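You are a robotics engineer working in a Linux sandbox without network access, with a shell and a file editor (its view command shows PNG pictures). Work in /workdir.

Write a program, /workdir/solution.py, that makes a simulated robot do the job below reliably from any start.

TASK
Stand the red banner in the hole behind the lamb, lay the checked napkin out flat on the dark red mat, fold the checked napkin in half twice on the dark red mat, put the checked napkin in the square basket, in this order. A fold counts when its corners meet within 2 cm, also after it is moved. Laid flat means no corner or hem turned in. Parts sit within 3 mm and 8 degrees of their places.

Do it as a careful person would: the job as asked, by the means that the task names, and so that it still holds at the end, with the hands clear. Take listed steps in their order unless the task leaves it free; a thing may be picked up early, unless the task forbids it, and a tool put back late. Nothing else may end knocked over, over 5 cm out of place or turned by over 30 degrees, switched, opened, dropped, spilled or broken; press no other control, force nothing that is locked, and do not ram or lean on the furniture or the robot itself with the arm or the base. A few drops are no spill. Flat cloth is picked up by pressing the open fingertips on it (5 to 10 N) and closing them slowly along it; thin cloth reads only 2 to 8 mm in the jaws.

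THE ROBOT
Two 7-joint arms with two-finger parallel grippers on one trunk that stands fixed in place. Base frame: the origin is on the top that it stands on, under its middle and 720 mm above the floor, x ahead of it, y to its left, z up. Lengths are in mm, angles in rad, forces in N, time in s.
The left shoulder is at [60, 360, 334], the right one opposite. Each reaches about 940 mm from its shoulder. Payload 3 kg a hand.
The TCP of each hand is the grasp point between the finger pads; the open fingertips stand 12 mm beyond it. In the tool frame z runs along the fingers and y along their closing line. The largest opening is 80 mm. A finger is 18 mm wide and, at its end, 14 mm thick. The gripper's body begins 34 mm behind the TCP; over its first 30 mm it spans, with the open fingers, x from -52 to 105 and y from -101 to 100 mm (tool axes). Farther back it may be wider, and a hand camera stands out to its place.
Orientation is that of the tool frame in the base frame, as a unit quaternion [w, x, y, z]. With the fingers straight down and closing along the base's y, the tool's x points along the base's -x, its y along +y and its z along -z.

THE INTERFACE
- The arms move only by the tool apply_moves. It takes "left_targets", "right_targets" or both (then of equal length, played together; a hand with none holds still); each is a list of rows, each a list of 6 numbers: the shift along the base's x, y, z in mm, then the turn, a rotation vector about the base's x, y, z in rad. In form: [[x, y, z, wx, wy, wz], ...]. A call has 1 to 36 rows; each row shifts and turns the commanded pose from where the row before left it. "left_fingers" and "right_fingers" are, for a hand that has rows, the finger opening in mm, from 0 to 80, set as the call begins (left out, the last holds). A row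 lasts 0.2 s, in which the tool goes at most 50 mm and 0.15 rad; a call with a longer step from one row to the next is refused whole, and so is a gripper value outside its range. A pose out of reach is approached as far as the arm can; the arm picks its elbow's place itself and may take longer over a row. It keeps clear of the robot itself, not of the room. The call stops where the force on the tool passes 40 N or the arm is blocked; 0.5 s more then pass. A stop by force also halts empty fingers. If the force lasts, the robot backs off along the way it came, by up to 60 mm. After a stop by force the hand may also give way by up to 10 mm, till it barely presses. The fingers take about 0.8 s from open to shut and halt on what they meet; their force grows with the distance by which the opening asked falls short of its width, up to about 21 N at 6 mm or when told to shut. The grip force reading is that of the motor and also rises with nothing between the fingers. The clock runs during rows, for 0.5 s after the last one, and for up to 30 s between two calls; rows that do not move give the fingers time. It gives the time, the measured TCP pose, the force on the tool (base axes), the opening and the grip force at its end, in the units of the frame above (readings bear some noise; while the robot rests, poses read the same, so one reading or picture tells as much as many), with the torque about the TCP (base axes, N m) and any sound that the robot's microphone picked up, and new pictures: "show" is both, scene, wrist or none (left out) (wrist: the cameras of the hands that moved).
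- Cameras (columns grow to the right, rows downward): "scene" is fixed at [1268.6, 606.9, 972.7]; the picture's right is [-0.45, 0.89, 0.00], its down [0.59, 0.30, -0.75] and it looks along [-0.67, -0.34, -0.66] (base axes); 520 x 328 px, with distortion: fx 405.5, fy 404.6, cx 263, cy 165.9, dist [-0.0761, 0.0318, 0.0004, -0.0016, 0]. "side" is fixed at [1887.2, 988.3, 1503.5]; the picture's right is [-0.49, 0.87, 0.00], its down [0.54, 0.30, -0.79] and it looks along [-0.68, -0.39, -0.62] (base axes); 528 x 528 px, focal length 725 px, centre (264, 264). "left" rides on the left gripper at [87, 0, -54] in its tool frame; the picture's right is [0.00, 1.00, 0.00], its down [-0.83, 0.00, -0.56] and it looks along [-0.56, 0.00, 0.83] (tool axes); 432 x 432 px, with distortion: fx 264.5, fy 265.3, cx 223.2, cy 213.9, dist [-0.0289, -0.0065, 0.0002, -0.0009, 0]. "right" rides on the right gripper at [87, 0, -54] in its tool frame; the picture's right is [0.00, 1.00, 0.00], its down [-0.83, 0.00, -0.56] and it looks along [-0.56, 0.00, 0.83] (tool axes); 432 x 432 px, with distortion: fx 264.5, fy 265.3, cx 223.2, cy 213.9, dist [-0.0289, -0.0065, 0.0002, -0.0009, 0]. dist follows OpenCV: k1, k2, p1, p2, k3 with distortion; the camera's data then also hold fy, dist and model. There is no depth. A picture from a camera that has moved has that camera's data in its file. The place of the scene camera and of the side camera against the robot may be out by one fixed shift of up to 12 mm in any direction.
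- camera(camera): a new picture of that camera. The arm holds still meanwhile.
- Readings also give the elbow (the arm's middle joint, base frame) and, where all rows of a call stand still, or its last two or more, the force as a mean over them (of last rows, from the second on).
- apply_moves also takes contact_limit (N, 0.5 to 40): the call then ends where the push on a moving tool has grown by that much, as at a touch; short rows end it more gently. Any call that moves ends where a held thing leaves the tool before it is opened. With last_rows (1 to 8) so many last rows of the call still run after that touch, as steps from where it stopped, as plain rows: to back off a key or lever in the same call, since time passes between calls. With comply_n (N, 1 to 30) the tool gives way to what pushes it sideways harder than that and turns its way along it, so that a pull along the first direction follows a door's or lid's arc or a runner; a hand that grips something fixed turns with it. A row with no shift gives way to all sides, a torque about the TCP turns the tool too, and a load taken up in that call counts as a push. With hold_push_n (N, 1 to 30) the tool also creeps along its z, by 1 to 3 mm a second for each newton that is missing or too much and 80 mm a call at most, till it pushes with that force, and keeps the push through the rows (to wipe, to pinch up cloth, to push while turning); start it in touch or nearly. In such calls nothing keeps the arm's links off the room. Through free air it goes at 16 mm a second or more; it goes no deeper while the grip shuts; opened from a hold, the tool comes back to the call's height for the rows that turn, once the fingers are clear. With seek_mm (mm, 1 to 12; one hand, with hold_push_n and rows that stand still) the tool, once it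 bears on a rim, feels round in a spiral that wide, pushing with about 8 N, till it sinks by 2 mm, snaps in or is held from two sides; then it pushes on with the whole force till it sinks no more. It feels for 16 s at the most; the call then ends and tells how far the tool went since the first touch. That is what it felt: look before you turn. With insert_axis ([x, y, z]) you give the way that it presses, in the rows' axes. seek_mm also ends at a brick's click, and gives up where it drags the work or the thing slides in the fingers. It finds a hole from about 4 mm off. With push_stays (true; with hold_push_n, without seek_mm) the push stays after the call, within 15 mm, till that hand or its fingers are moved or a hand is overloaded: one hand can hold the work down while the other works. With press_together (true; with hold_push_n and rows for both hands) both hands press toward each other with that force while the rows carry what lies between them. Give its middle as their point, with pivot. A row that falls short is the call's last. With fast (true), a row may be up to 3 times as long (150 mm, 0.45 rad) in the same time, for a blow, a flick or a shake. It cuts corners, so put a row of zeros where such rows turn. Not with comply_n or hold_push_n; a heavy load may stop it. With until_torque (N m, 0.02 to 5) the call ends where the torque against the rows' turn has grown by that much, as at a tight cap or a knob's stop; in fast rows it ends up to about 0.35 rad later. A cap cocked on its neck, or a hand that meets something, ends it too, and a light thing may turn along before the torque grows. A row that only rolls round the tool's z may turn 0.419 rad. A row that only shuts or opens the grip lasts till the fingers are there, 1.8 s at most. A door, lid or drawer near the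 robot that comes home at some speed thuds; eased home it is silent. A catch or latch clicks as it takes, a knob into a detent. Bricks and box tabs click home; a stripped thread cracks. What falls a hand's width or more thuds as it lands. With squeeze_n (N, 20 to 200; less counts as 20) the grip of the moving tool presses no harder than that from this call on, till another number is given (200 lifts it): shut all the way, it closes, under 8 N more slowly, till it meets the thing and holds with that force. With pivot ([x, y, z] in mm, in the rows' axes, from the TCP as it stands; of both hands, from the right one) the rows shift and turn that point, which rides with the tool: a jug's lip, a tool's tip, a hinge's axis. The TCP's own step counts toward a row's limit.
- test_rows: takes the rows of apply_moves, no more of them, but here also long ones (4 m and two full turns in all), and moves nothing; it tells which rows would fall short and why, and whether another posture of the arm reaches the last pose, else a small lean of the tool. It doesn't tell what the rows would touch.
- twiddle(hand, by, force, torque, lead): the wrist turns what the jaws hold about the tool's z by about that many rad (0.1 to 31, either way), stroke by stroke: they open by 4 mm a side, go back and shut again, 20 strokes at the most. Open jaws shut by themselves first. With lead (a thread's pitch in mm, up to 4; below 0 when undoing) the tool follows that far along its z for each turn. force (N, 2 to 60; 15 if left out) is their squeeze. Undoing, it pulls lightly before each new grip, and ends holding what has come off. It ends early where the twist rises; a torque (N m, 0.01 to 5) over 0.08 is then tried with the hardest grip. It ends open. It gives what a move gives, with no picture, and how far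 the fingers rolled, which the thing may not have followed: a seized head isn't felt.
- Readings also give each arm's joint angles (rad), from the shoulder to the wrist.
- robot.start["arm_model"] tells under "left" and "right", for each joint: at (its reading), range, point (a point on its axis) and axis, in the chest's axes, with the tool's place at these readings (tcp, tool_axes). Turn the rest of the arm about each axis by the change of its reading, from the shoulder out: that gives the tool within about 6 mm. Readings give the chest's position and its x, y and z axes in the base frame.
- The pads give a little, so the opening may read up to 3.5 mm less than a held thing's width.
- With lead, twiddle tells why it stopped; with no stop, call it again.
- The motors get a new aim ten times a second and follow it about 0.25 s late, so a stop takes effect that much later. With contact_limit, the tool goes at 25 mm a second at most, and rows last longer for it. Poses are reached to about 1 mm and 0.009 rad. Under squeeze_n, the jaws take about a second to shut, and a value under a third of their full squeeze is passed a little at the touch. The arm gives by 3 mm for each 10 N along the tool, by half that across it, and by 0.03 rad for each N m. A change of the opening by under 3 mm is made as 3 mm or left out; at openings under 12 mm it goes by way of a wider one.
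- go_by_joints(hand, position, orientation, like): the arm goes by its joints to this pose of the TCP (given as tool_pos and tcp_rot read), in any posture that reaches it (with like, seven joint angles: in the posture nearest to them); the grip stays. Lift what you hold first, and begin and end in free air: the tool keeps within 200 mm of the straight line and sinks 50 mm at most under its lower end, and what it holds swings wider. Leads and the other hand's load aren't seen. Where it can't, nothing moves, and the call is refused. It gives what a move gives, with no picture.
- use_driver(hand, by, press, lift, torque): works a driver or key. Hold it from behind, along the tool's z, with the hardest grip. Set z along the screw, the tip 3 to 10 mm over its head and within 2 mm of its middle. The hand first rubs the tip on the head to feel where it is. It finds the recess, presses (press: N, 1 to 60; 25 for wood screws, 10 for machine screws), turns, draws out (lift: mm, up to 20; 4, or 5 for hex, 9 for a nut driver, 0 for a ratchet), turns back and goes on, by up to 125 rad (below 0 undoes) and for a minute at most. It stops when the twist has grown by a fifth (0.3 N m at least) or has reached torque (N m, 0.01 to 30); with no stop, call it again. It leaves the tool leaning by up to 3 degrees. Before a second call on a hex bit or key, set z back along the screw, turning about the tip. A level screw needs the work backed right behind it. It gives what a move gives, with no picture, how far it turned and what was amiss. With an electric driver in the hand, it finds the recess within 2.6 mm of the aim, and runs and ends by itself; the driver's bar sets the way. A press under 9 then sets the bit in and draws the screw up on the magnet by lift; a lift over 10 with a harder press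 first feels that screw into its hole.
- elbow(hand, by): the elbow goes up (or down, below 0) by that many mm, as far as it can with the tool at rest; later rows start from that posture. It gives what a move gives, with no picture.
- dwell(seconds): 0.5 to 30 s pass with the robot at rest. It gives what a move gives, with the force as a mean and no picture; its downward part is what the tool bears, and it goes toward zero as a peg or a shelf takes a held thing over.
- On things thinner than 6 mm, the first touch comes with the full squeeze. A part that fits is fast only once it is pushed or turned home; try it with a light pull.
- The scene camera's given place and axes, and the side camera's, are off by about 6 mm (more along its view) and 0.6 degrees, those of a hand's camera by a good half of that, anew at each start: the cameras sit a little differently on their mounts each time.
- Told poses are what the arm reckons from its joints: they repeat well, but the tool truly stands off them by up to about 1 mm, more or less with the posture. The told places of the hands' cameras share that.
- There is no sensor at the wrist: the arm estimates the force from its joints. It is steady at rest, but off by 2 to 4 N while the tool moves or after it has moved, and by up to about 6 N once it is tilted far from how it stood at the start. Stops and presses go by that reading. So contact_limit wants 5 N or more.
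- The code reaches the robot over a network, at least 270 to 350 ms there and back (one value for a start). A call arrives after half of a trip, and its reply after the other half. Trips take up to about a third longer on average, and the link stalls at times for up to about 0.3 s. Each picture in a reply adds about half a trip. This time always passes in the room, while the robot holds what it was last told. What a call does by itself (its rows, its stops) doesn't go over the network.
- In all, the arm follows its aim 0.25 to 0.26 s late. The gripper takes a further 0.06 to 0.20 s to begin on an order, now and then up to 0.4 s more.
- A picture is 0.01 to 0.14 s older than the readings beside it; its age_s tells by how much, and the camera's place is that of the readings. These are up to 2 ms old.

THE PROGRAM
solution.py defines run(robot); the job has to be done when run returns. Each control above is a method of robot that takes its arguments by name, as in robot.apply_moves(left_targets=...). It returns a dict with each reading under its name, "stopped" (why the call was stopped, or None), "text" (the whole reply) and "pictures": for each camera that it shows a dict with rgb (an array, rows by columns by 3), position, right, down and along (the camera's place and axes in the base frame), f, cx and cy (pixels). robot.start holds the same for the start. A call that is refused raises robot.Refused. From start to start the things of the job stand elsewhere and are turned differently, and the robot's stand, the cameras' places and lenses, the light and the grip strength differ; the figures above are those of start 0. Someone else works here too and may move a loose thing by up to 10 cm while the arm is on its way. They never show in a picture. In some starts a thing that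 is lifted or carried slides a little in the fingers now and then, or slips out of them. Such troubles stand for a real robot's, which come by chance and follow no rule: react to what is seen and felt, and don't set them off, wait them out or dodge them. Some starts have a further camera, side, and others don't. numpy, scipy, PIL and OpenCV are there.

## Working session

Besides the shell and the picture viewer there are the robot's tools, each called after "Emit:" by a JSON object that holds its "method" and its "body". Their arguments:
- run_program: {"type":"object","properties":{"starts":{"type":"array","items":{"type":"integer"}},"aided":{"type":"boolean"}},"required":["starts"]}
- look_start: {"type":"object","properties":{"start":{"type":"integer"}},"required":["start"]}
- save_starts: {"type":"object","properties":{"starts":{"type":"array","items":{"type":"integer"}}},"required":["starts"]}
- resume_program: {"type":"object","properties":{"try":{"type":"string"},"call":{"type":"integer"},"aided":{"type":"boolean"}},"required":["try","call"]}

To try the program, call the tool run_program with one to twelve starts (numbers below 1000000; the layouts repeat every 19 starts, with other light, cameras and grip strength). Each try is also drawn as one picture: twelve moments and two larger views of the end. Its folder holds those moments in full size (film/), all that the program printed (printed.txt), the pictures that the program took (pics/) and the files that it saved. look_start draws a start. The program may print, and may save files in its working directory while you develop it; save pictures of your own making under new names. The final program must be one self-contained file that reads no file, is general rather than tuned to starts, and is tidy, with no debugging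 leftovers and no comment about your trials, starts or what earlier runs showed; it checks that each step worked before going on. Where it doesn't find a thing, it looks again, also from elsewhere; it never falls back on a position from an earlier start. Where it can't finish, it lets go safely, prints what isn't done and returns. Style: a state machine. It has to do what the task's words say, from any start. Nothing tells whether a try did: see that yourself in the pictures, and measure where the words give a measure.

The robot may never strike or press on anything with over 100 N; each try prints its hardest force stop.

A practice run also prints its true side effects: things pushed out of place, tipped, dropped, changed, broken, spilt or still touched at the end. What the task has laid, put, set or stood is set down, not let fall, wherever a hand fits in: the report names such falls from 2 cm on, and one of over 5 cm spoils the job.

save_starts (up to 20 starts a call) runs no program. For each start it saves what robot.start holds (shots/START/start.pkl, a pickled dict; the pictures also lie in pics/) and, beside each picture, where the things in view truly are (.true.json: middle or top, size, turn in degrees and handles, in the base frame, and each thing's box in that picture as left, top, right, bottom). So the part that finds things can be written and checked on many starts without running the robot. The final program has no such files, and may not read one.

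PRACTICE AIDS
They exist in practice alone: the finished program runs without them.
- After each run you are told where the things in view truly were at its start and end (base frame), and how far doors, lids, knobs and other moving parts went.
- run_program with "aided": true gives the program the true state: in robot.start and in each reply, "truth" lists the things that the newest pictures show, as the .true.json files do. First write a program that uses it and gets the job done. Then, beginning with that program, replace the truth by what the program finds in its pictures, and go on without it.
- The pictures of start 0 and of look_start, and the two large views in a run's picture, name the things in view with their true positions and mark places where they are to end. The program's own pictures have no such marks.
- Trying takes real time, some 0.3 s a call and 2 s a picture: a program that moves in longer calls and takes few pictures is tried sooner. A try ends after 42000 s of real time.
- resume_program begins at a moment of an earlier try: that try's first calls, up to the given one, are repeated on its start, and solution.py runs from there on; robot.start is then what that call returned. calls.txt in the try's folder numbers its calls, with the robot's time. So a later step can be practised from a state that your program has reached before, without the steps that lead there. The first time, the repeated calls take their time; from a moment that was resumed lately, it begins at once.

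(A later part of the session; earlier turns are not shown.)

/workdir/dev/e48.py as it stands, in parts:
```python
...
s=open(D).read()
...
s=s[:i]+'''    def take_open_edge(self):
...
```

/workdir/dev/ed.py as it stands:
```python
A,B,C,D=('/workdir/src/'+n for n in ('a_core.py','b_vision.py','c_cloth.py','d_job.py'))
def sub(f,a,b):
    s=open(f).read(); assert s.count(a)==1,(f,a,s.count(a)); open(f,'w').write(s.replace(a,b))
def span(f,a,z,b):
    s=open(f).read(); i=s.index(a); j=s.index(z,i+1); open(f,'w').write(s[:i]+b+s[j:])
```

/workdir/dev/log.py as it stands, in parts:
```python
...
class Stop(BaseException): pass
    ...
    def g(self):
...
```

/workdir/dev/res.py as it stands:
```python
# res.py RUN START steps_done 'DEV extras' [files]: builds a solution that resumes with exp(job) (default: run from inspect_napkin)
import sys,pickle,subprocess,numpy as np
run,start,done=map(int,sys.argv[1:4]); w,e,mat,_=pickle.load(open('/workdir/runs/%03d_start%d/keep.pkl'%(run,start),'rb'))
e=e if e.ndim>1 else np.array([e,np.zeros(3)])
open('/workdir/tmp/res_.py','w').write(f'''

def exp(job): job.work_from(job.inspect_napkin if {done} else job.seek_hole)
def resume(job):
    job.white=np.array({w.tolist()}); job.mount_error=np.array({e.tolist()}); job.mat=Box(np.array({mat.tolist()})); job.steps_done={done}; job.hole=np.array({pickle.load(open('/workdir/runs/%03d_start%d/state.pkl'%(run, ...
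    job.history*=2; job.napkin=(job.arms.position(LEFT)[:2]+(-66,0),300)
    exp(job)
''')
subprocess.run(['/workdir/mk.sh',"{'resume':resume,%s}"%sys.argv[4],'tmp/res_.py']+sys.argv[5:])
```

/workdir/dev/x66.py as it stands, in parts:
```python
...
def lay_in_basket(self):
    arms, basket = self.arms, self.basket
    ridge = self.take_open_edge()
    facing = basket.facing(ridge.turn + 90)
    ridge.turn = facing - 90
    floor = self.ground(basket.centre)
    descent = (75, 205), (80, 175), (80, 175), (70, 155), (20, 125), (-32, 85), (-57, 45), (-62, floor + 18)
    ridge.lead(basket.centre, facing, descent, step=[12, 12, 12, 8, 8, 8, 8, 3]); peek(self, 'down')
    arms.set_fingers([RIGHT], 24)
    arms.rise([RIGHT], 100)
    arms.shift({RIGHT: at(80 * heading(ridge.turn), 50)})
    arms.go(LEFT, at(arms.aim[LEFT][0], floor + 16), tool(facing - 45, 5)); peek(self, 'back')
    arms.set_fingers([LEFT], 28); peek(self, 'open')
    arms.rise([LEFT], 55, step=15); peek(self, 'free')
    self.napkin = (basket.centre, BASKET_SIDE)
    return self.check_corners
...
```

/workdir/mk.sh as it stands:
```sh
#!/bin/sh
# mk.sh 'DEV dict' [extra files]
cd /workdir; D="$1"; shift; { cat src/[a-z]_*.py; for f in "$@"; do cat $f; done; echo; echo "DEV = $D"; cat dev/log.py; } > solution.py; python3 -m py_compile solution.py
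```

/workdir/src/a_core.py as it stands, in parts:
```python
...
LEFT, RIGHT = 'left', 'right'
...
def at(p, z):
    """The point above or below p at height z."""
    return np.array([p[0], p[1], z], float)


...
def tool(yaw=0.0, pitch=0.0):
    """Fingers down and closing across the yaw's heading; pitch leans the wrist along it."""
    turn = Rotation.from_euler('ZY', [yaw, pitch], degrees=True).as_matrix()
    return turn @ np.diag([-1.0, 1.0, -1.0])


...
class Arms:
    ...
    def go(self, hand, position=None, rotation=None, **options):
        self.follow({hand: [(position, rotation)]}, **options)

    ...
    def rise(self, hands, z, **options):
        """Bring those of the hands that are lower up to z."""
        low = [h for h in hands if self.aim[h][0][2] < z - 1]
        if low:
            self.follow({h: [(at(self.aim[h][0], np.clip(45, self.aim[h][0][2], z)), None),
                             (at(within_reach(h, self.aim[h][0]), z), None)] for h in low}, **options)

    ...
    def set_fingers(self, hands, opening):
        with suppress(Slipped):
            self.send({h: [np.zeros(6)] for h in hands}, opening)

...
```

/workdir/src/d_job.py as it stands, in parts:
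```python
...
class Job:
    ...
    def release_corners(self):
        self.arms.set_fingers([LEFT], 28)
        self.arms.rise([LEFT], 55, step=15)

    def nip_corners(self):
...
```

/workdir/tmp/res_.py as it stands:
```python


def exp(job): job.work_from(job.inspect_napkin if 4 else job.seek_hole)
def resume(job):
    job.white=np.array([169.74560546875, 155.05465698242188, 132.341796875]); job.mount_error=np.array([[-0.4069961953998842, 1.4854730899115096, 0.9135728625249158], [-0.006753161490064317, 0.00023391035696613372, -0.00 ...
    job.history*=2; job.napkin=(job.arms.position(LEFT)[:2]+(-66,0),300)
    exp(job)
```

Emit:
{"method": "resume_program", "body": {"try": "182_start390", "call": 116, "aided": true}}

```text
start 390: the program ran to its end; ended at 382 s after 12 calls; force stops 0; side effects: napkin basket was pushed out of place; picture: runs/204_start390/film.png
truly, at the start (base frame, mm): plaster lamb middle [241.0, 214.0, 40.0], turned 162.0 degrees; easter banner middle [447.0, 212.0, 73.0], turned -98.0 degrees; checked napkin middle [599.0, 322.0, 11.0], its own corners [[504.0, 440.0, 1.0], [507.0, 224.0, 1.0], [690.0, 192.0, 1.0], [683.0, 427.0, 1.0]], 48% lying open; dark red mat top [405.0, -152.0, 4.0], turned -91.0 degrees; square basket top [361.0, 413.0, 5.0], turned -90.0 degrees; square basket middle [361.0, 413.0, 15.0], turned -90.0 degrees; banner block middle [451.0, 239.0, 12.0], turned -98.0 degrees; white egg middle [546.0, 742.0, 71.0], turned 0.0 degrees; dark red mat middle [405.0, -152.0, 2.0], turned -91.0 degrees; white egg middle [494.0, 794.0, 71.0], turned 0.0 degrees; dye bowl middle [290.0, 750.0, 80.0], turned 0.0 degrees; boiled egg tray middle [520.0, 820.0, 50.0], turned 90.0 degrees
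truly, at the end (base frame, mm): plaster lamb middle [241.0, 214.0, 40.0], turned 162.0 degrees; easter banner middle [304.0, 182.0, 71.0], turned -42.0 degrees; checked napkin middle [626.0, 69.0, 24.0], its own corners [[605.0, 133.0, 17.0], [606.0, 129.0, 22.0], [594.0, 128.0, 15.0], [598.0, 132.0, 11.0]], 20% lying open; dark red mat top [405.0, -152.0, 4.0], turned -91.0 degrees; square basket top [602.0, 35.0, 9.0], turned -131.0 degrees; square basket middle [602.0, 35.0, 19.0], turned -131.0 degrees; banner block middle [450.0, 239.0, 12.0], turned -98.0 degrees; dark red mat middle [405.0, -152.0, 2.0], turned -91.0 degrees
hang 0.13 Q21 c1=453,-26,210 top233  (1,-2,-7)(-1,1,-5)(-3,7,12)
down 0.18 Q20 c1=593,130,32 top58  (-1,0,-6)(-1,2,-4)(2,6,13)
free 0.20 Q13 c1=606,129,22 top60  (-6,4,-6)(-11,4,-2)(-2,-4,5)
t=381 real 89
```

Emit:
{"method": "resume_program", "body": {"try": "180_start374", "call": 152, "aided": true}}

```text
start 374: the program ran to its end; ended at 504 s after 12 calls; force stops 0; side effects: napkin basket was pushed out of place; picture: runs/205_start374/film.png
truly, at the start (base frame, mm): plaster lamb middle [285.0, 226.0, 40.0], turned -171.0 degrees; easter banner middle [445.0, 206.0, 73.0], turned -69.0 degrees; checked napkin middle [599.0, 322.0, 11.0], its own corners [[504.0, 440.0, 1.0], [507.0, 224.0, 1.0], [690.0, 192.0, 1.0], [683.0, 427.0, 1.0]], 48% lying open; dark red mat top [447.0, -157.0, 4.0], turned -90.0 degrees; square basket top [361.0, 413.0, 5.0], turned -90.0 degrees; square basket middle [361.0, 413.0, 15.0], turned -90.0 degrees; white egg middle [546.0, 742.0, 71.0], turned 0.0 degrees; banner block middle [435.0, 232.0, 12.0], turned -69.0 degrees; dark red mat middle [447.0,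 -157.0, 2.0], turned -90.0 degrees; dye bowl middle [290.0, 750.0, 80.0], turned 0.0 degrees; boiled egg tray middle [520.0, 820.0, 50.0], turned 90.0 degrees
truly, at the end (base frame, mm): plaster lamb middle [286.0, 226.0, 40.0], turned -171.0 degrees; easter banner middle [355.0, 221.0, 71.0], turned -25.0 degrees; checked napkin middle [621.0, 79.0, 27.0], its own corners [[590.0, 129.0, 19.0], [575.0, 125.0, 27.0], [579.0, 112.0, 16.0], [580.0, 122.0, 14.0]], 15% lying open; dark red mat top [447.0, -157.0, 4.0], turned -90.0 degrees; square basket top [584.0, 37.0, 9.0], turned -131.0 degrees; square basket middle [584.0, 37.0, 19.0], turned -131.0 degrees; banner block middle [435.0, 231.0, 12.0], turned -68.0 degrees; dark red mat middle [447.0, -157.0, 2.0], turned -90.0 degrees
hang 0.15 Q30 c1=440,-30,218 top231  (-3,3,8)(-2,-1,8)(-11,5,28)
down 0.14 Q30 c1=566,133,41 top57  (1,4,8)(-1,2,8)(-1,13,28)
free 0.15 Q20 c1=575,125,27 top59  (-12,2,-5)(-20,-4,-3)(-13,8,8)
t=504 real 85
```

Emit:
{"method": "resume_program", "body": {"try": "179_start371", "call": 111, "aided": true}}

```text
start 371: the program ran to its end; ended at 389 s after 12 calls; force stops 0; side effects: napkin basket was pushed out of place; picture: runs/206_start371/film.png
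truly, at the start (base frame, mm): plaster lamb middle [241.0, 214.0, 40.0], turned 162.0 degrees; easter banner middle [447.0, 212.0, 73.0], turned -98.0 degrees; checked napkin middle [599.0, 322.0, 11.0], its own corners [[504.0, 440.0, 1.0], [507.0, 224.0, 1.0], [690.0, 192.0, 1.0], [683.0, 427.0, 1.0]], 48% lying open; dark red mat top [405.0, -152.0, 4.0], turned -91.0 degrees; square basket top [361.0, 413.0, 5.0], turned -90.0 degrees; square basket middle [361.0, 413.0, 15.0], turned -90.0 degrees; banner block middle [451.0, 239.0, 12.0], turned -98.0 degrees; white egg middle [546.0, 742.0, 71.0], turned 0.0 degrees; dye bowl middle [290.0, 750.0, 80.0], turned 0.0 degrees; boiled egg tray middle [520.0, 820.0, 50.0], turned 90.0 degrees; dark red mat middle [405.0, -152.0, 2.0], turned -91.0 degrees; white egg middle [546.0, 846.0, 71.0], turned 0.0 degrees
truly, at the end (base frame, mm): plaster lamb middle [241.0, 215.0, 40.0], turned 162.0 degrees; easter banner middle [307.0, 187.0, 71.0], turned -32.0 degrees; checked napkin middle [643.0, 66.0, 25.0], its own corners [[627.0, 120.0, 17.0], [616.0, 120.0, 21.0], [609.0, 119.0, 22.0], [615.0, 111.0, 19.0]], 15% lying open; dark red mat top [405.0, -152.0, 4.0], turned -91.0 degrees; square basket top [612.0, 23.0, 9.0], turned -136.0 degrees; square basket middle [612.0, 23.0, 19.0], turned -136.0 degrees; banner block middle [452.0, 238.0, 12.0], turned -99.0 degrees; dark red mat middle [405.0, -152.0, 2.0], turned -91.0 degrees
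hang 0.14 Q15 c1=466,-26,197 top230  (1,-6,1)(-3,4,12)(0,1,7)
down 0.14 Q16 c1=612,115,20 top57  (-4,-5,0)(1,6,11)(1,1,5)
free 0.15 Q18 c1=616,120,21 top56  (-15,2,2)(-13,12,5)(-8,8,4)
t=389 real 97
```

```bash
cd /workdir; ls runs/204_start390/pics; python3 - <<'E'
from PIL import Image
import glob
ims=[]
for d in ('204_start390','205_start374','206_start371'):
    L=sorted(glob.glob(f'runs/{d}/pics/*left.png')); S=sorted(glob.glob(f'runs/{d}/pics/*scene.png'))
    ims.append([Image.open(L[-2]),Image.open(L[-1]),Image.open(S[-1]).crop((110,130,290,310)).resize((432,432),Image.LANCZOS)])
W=Image.new('RGB',(432*3,432*3))
for i,r in enumerate(ims):
    for j,m in enumerate(r): W.paste(m,(432*j,432*i))
W.save('tmp/m.png')
E
```

```text
153_left.json
153_left.png
153_scene.json
153_scene.png
156_left.json
156_left.png
156_scene.json
156_scene.png
164_left.json
164_left.png
164_scene.json
164_scene.png
```

View /workdir/tmp/m.png

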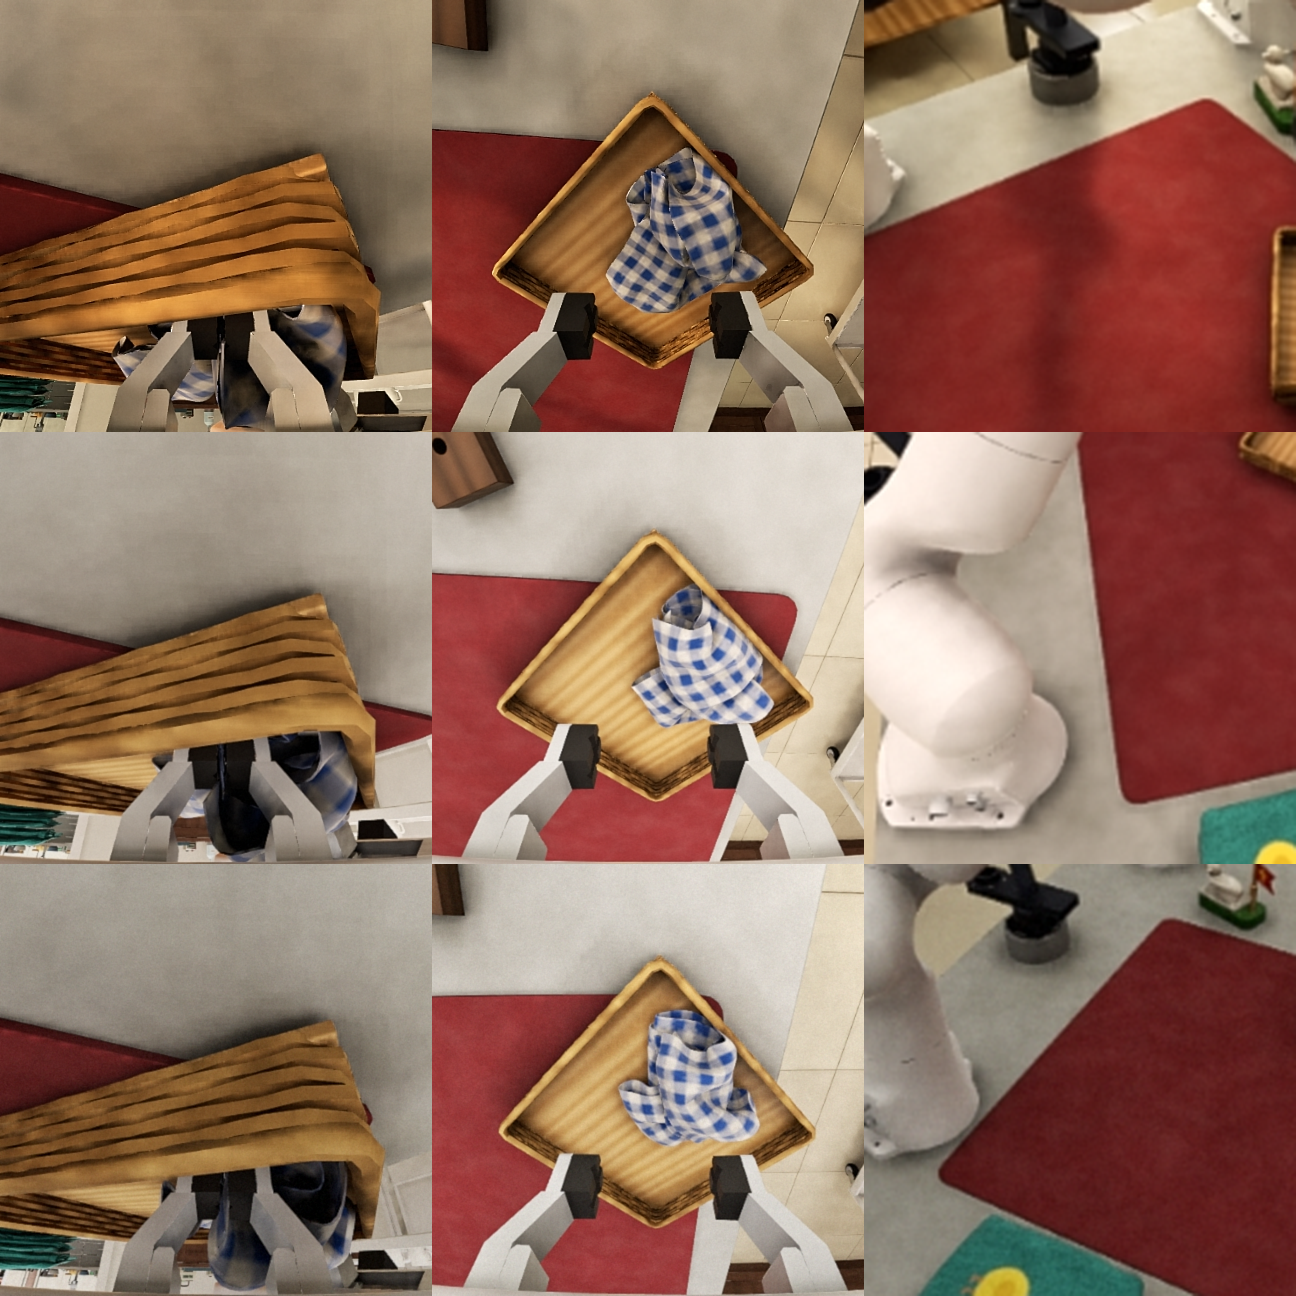

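```bash
cd /workdir; grep -l "^MARK" runs/1[5-9]*/log.txt | sed 's/runs.//;s/.log.txt//' | tr '\n' ' '; echo; for d in $(grep -l "^MARK" runs/1[6-9]*/log.txt | sed 's/log.txt//'); do echo $(basename $d | sed 's/_start/:/') $(grep -o " L/.* t=" $d/printed.txt); done | cut -c1-170; python3 - <<'E'
import glob,re
for d in sorted(glob.glob('/workdir/runs/17[6-9]*')+glob.glob('/workdir/runs/182*')):
    try: s=open(d+'/printed.txt').read()
    except: continue
    i=s.find('lay_')
    t=re.findall(r'/(\d+) g(\d+)',s[i:])
    if len(t)>1 or t and int(t[0][0])>=18: print(d[-12:],t)
E
```

```text
176_start330 176_start331 176_start332 176_start333 176_start334 176_start335 176_start336 176_start337 176_start338 176_start339 176_start340 176_start341 178_start350 178_start351 178_start352 178_start353 178_start354 178_start355 178_start356 178_start357 178_start358 178_start359 178_start360 178_start361 
176:330 L/15g5 N3/12g4 N3/11g4 N16/16g5 N3/16g6 N9/13g4 lay_ t=
176:331 L/23g9 N3/16g9 N3/11g5 N16/13g6 N3/13g3 N9/14g5 lay_ t=
176:332 L/17g8 N3/11g6 N3/11g2 N16/17g5 N3/20g4 N9/21g5 lay_ t=
176:333 L/22g8 N3/25g8 N3/28g7 N16/22g6 N3/24g4 N9/19g4 lay_ t=
176:334 L/9g7 N3/9g6 N3/16g9 N16/5g5 N3/4g4 N9/9g3 lay_ t=
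176:335 L/12g3 N3/10g0 N3/9g0 N16/12g5 N3/12g0 N9/10g1 lay_ t=
176:336 L/13g7 N3/11g5 N3/11g4 N16/25g1 lay_ Ul [0.24/18 g6] [0.24/18] retu [0.24/18(4,-12,-1)(-3,-7,3)(-13,-8,1)] t=
176:337 L/17g12 N3/14g10 N3/10g5 N16/10g2 N3/10g2 N9/10g1 lay_ t=
176:338 L/9g6 N3/6g3 N3/6g2 N16/7g3 N3/9g3 N9/5g3 lay_ t=
176:339 L/24g6 N3/24g5 lay_ [0.23/24 g5] [0.23/24] retu [0.23/25(-1,-5,-3)(-11,-3,10)(-16,5,14)] t=
176:340 L/12g5 N3/10g6 N3/12g5 N16/7g5 N3/11g4 N9/11g4 lay_ t=
176:341 L/28g19 N3/24g10 N3/17g5 N16/20g6 N3/19g6 N9/20g6 lay_ t=
178:350 L/12z9 N22/14z7 N9/13z8 N3/13z7 N3/15z8 N9/13z6 N3/13z7 N3/13z6 N9/16z7 N3/24z11 N3/24z7 lay_ t=
178:351 L/11z3 N16/9z7 N9/9z8 N3/11z9 N3/12z10 N9/13z8 N3/13z9 N3/14z10 N9/14z10 N3/13z10 N3/17z13 lay_ t=
178:352 L/23z10 P6/25z6 N9/17z11 N3/20z12 N3/18z14 N16/19z19 N22/21z25 P6/25z11 N9/26z6 N3/26z5 N3/28z4 lay_ t=
178:353 L/6z6 N22/14z8 N9/16z11 N3/15z11 N3/14z11 N9/14z11 N3/15z10 N3/13z10 N9/15z11 N3/14z9 N3/14z9 lay_ t=
178:354 L/12z10 N16/14z9 N9/19z13 P6/22z4 N3/34z13 N16/37z12 N3/38z9 N3/36z11 N9/38z12 N3/38z11 N3/36z8 lay_ t=
178:355 L/12z8 P6/15z4 N9/8z6 N3/7z5 N3/9z6 N9/9z6 N3/10z7 N3/10z7 N9/10z7 N3/12z8 N3/11z8 lay_ t=
178:356 L/13z11 N22/7z13 N22/8z10 N3/10z10 N3/12z11 N9/9z13 P6/13z2 N3/13z2 N9/12z3 N3/13z3 N3/12z3 lay_ t=
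178:357 L/16z9 N16/15z12 N9/16z13 P6/16z3 N3/13z2 N9/16z10 N3/14z5 N3/14z7 N9/14z6 N3/14z5 N3/14z5 lay_ t=
178:358 L/16z5 P6/33z1 N9/26z3 N3/25z3 N3/26z3 N9/24z5 N3/23z7 N3/23z8 N9/25z8 N3/34z17 lay_ Ul [0.24/36 g6] nip_ [0.25/37 g10] nip_ [0.26/37 g9] [0.26/37] retu [0.25/38(
178:359 L/14z6 N22/22z29 N22/24z38 P6/16z14 N16/16z29 N22/20z32 P6/17z27 N16/20z31 N22/23z34 P6/23z30 N16/33z32 lay_ t=
178:360 L/15z7 N16/13z12 N9/14z12 N3/14z13 P6/17z4 N9/17z11 N3/20z12 N3/20z3 N9/26z15 N16/27z17 N22/41z28 lay_ t=
178:361 L/14z10 P6/15z2 N9/12z5 N3/14z7 N3/14z7 N9/13z8 N3/13z7 N3/12z5 N9/10z5 N3/13z7 N3/11z5 lay_ t=
176_start336 [('10', '11'), ('18', '6')]
176_start339 [('11', '4'), ('36', '15'), ('24', '5')]
177_start282 [('11', '5'), ('12', '3')]
177_start333 [('15', '10'), ('12', '2')]
177_start339 [('15', '10'), ('14', '5')]
177_start341 [('17', '8'), ('12', '7')]
177_start342 [('12', '5'), ('11', '3')]
177_start343 [('13', '2'), ('12', '1')]
177_start344 [('21', '9'), ('25', '6')]
177_start345 [('13', '5'), ('10', '3')]
177_start346 [('16', '6'), ('22', '7')]
177_start347 [('12', '7'), ('10', '4')]
177_start348 [('14', '7'), ('11', '3')]
177_start349 [('18', '6'), ('19', '5')]
178_start358 [('15', '14'), ('10', '9'), ('36', '6'), ('37', '10'), ('37', '9')]
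179_start363 [('22', '9')]
179_start366 [('24', '8')]
179_start368 [('15', '16'), ('15', '9')]
179_start369 [('13', '11'), ('16', '16'), ('15', '13'), ('18', '8')]
179_start371 [('27', '7')]
179_start373 [('15', '13'), ('19', '20'), ('20', '17'), ('18', '18')]
182_start390 [('20', '7')]
```

```bash
cd /workdir; for d in runs/182_*; do echo "$(basename $d) $(cat $d/printed.txt | tr '\n' ' ' | sed 's/([-0-9,]*)//g' | cut -c1-420)"; done
```

```text
182_start390 seek plan [0.48] fetc [0.74] spre [0.99] fold [0.52/11,12] fold Ur [0.26/23] nip_ [0.25/18 g7] brin lay_ [0.24/20 g7] [0.24/20] t=401 real 658 
182_start391 seek plan Ul [0.48] fetc [0.72] spre [0.99] fold [0.53/4,12] fold [0.28/21] nip_ [0.28/8 g8] brin lay_ Ur [0.26/10 g6] [0.26/10] t=406 real 643 
182_start392 seek plan [0.48] fetc [0.75] spre [1.00] fold [0.52/7,10] fold Ur [0.28/30] nip_ [0.28/16 g10] brin lay_ [0.23/9 g11] [0.23/9] t=404 real 645 
182_start393 seek plan [0.48] fetc [0.75] spre [0.93] smoo [0.99] stro [1.00] spre Ul [0.98] stro [0.99] fold [0.52/8,13] fold [0.37] t=391 real 568 
182_start394 seek plan [0.48] fetc [0.74] spre [1.00] fold [0.53/6,8] fold Ur [0.28/32] nip_ [0.26/12 g9] brin lay_ [0.22/16 g7] [0.22/16] t=416 real 686 
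182_start395 seek plan [0.48] fetc [0.74] spre [1.00] fold [0.53/6,9] fold Ur [0.27/27] nip_ [0.26/9 g9] brin lay_ [0.24/13 g9] [0.24/13] t=398 real 659 
182_start396 seek plan Ul [0.48] fetc [0.75] spre [1.00] fold [0.52/7,11] fold Ur [0.27/27] nip_ [0.26/11 g8] brin lay_ [0.23/14 g9] [0.23/14] t=421 real 664 
182_start397 seek plan [0.48] fetc [0.74] spre [1.00] fold [0.53/6,11] fold [0.27/20] nip_ [0.26/11 g5] brin lay_ Ur [0.24/12 g4] [0.24/12] t=418 real 671 
182_start398 seek plan [0.48] fetc [0.75] spre [1.00] fold [0.51/6,9] fold [0.28/28] nip_ [0.26/9 g5] brin lay_ Ur [0.22/12 g8] [0.22/12] t=414 real 641 
182_start399 seek plan [0.48] fetc [0.74] spre [1.00] fold [0.52/7,10] fold [0.27/24] nip_ [0.26/9 g10] brin lay_ Ur [0.21/13 g6] [0.21/13] t=411 real 683 
```

```bash
cd /workdir/dev; cat > e49.py <<'E'
from ed import *
sub(D,"""        self.arms.set_fingers([LEFT], 28)
        self.arms.rise([LEFT], 55, step=15)
""","""        self.arms.set_fingers([LEFT], 44)
        self.arms.rise([LEFT], 70, step=15)
""")
sub(D,"""        ridge.turn = facing - 90
        floor""","""        ridge.turn, ridge.length = facing - 90, ridge.length + 5
        floor""")
sub(D,"arms.go(LEFT, at(arms.aim[LEFT][0], floor + 16), tool(facing - 45, 5))","arms.go(LEFT, at(arms.aim[LEFT][0], floor + 17), tool(facing - 45, 25))")
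E
PYTHONPATH=. python3 e49.py; cd ..; tail -3 runs/182_start393/calls.txt | cut -c1-150; grep -n "==" runs/182_start393/log.txt | tail -3; python3 dev/res.py 182 393 3 ""
```

```text
113 381.7 s apply_moves
114 387.0 s apply_moves
115 390.8 s apply_moves
140:== inspect_napkin after call 98
146:== fold_again after call 101
159:== inspect_napkin after call 113
```

Emit:
{"method": "resume_program", "body": {"try": "182_start393", "call": 115, "aided": true}}

```text
start 393: the program ran to its end; ended at 700 s after 79 calls; force stops 0; side effects: none; picture: runs/207_start393/film.png
truly, at the start (base frame, mm): plaster lamb middle [285.0, 226.0, 40.0], turned -171.0 degrees; easter banner middle [445.0, 206.0, 73.0], turned -69.0 degrees; checked napkin middle [599.0, 322.0, 11.0], its own corners [[504.0, 440.0, 1.0], [507.0, 224.0, 1.0], [690.0, 192.0, 1.0], [683.0, 427.0, 1.0]], 48% lying open; dark red mat top [447.0, -157.0, 4.0], turned -90.0 degrees; square basket top [361.0, 413.0, 5.0], turned -90.0 degrees; dark red mat middle [447.0, -157.0, 2.0], turned -90.0 degrees; banner block middle [435.0, 232.0, 12.0], turned -69.0 degrees; square basket middle [361.0, 413.0, 15.0], turned -90.0 degrees; white egg middle [546.0, 742.0, 71.0], turned 0.0 degrees; white egg middle [494.0, 794.0, 71.0], turned 0.0 degrees; dye bowl middle [290.0, 750.0, 80.0], turned 0.0 degrees; boiled egg tray middle [520.0, 820.0, 50.0], turned 90.0 degrees
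truly, at the end (base frame, mm): plaster lamb middle [285.0, 226.0, 40.0], turned -171.0 degrees; easter banner middle [354.0, 223.0, 71.0], turned -22.0 degrees; checked napkin middle [562.0, -136.0, 11.0], its own corners [[619.0, -63.0, 9.0], [499.0, -201.0, 37.0], [589.0, -72.0, 15.0], [584.0, 32.0, 5.0]], 44% lying open; dark red mat top [447.0, -157.0, 4.0], turned -90.0 degrees; square basket top [361.0, 413.0, 5.0], turned -90.0 degrees; small t-shirt middle [369.0, -584.0, 52.0], its own corners (two of the hem, then the upper outer ends) [[479.0, -559.0, 55.0], [476.0, -634.0, 49.0], [397.0, -651.0, 51.0], [400.0, -521.0, 52.0]], the middle of its top edge [480.0, -582.0, 51.0], 29% lying open; folded t-shirt middle [376.0, -582.0, 31.0], turned -89.0 degrees; folded t-shirt middle [387.0, -589.0, 10.0], turned -91.0 degrees; dark red mat middle [447.0, -157.0, 2.0], turned -90.0 degrees
Giving up: shake_out_napkin does not succeed.
[0.37] shak [0.27/30,39] shak [0.41] shak [0.42] shak [0.40] spre [0.40] shak [0.24] shak [0.44] t=700 real 611
```

```bash
cd /workdir; ./mk.sh "{}"
```

```text
(no output)
```

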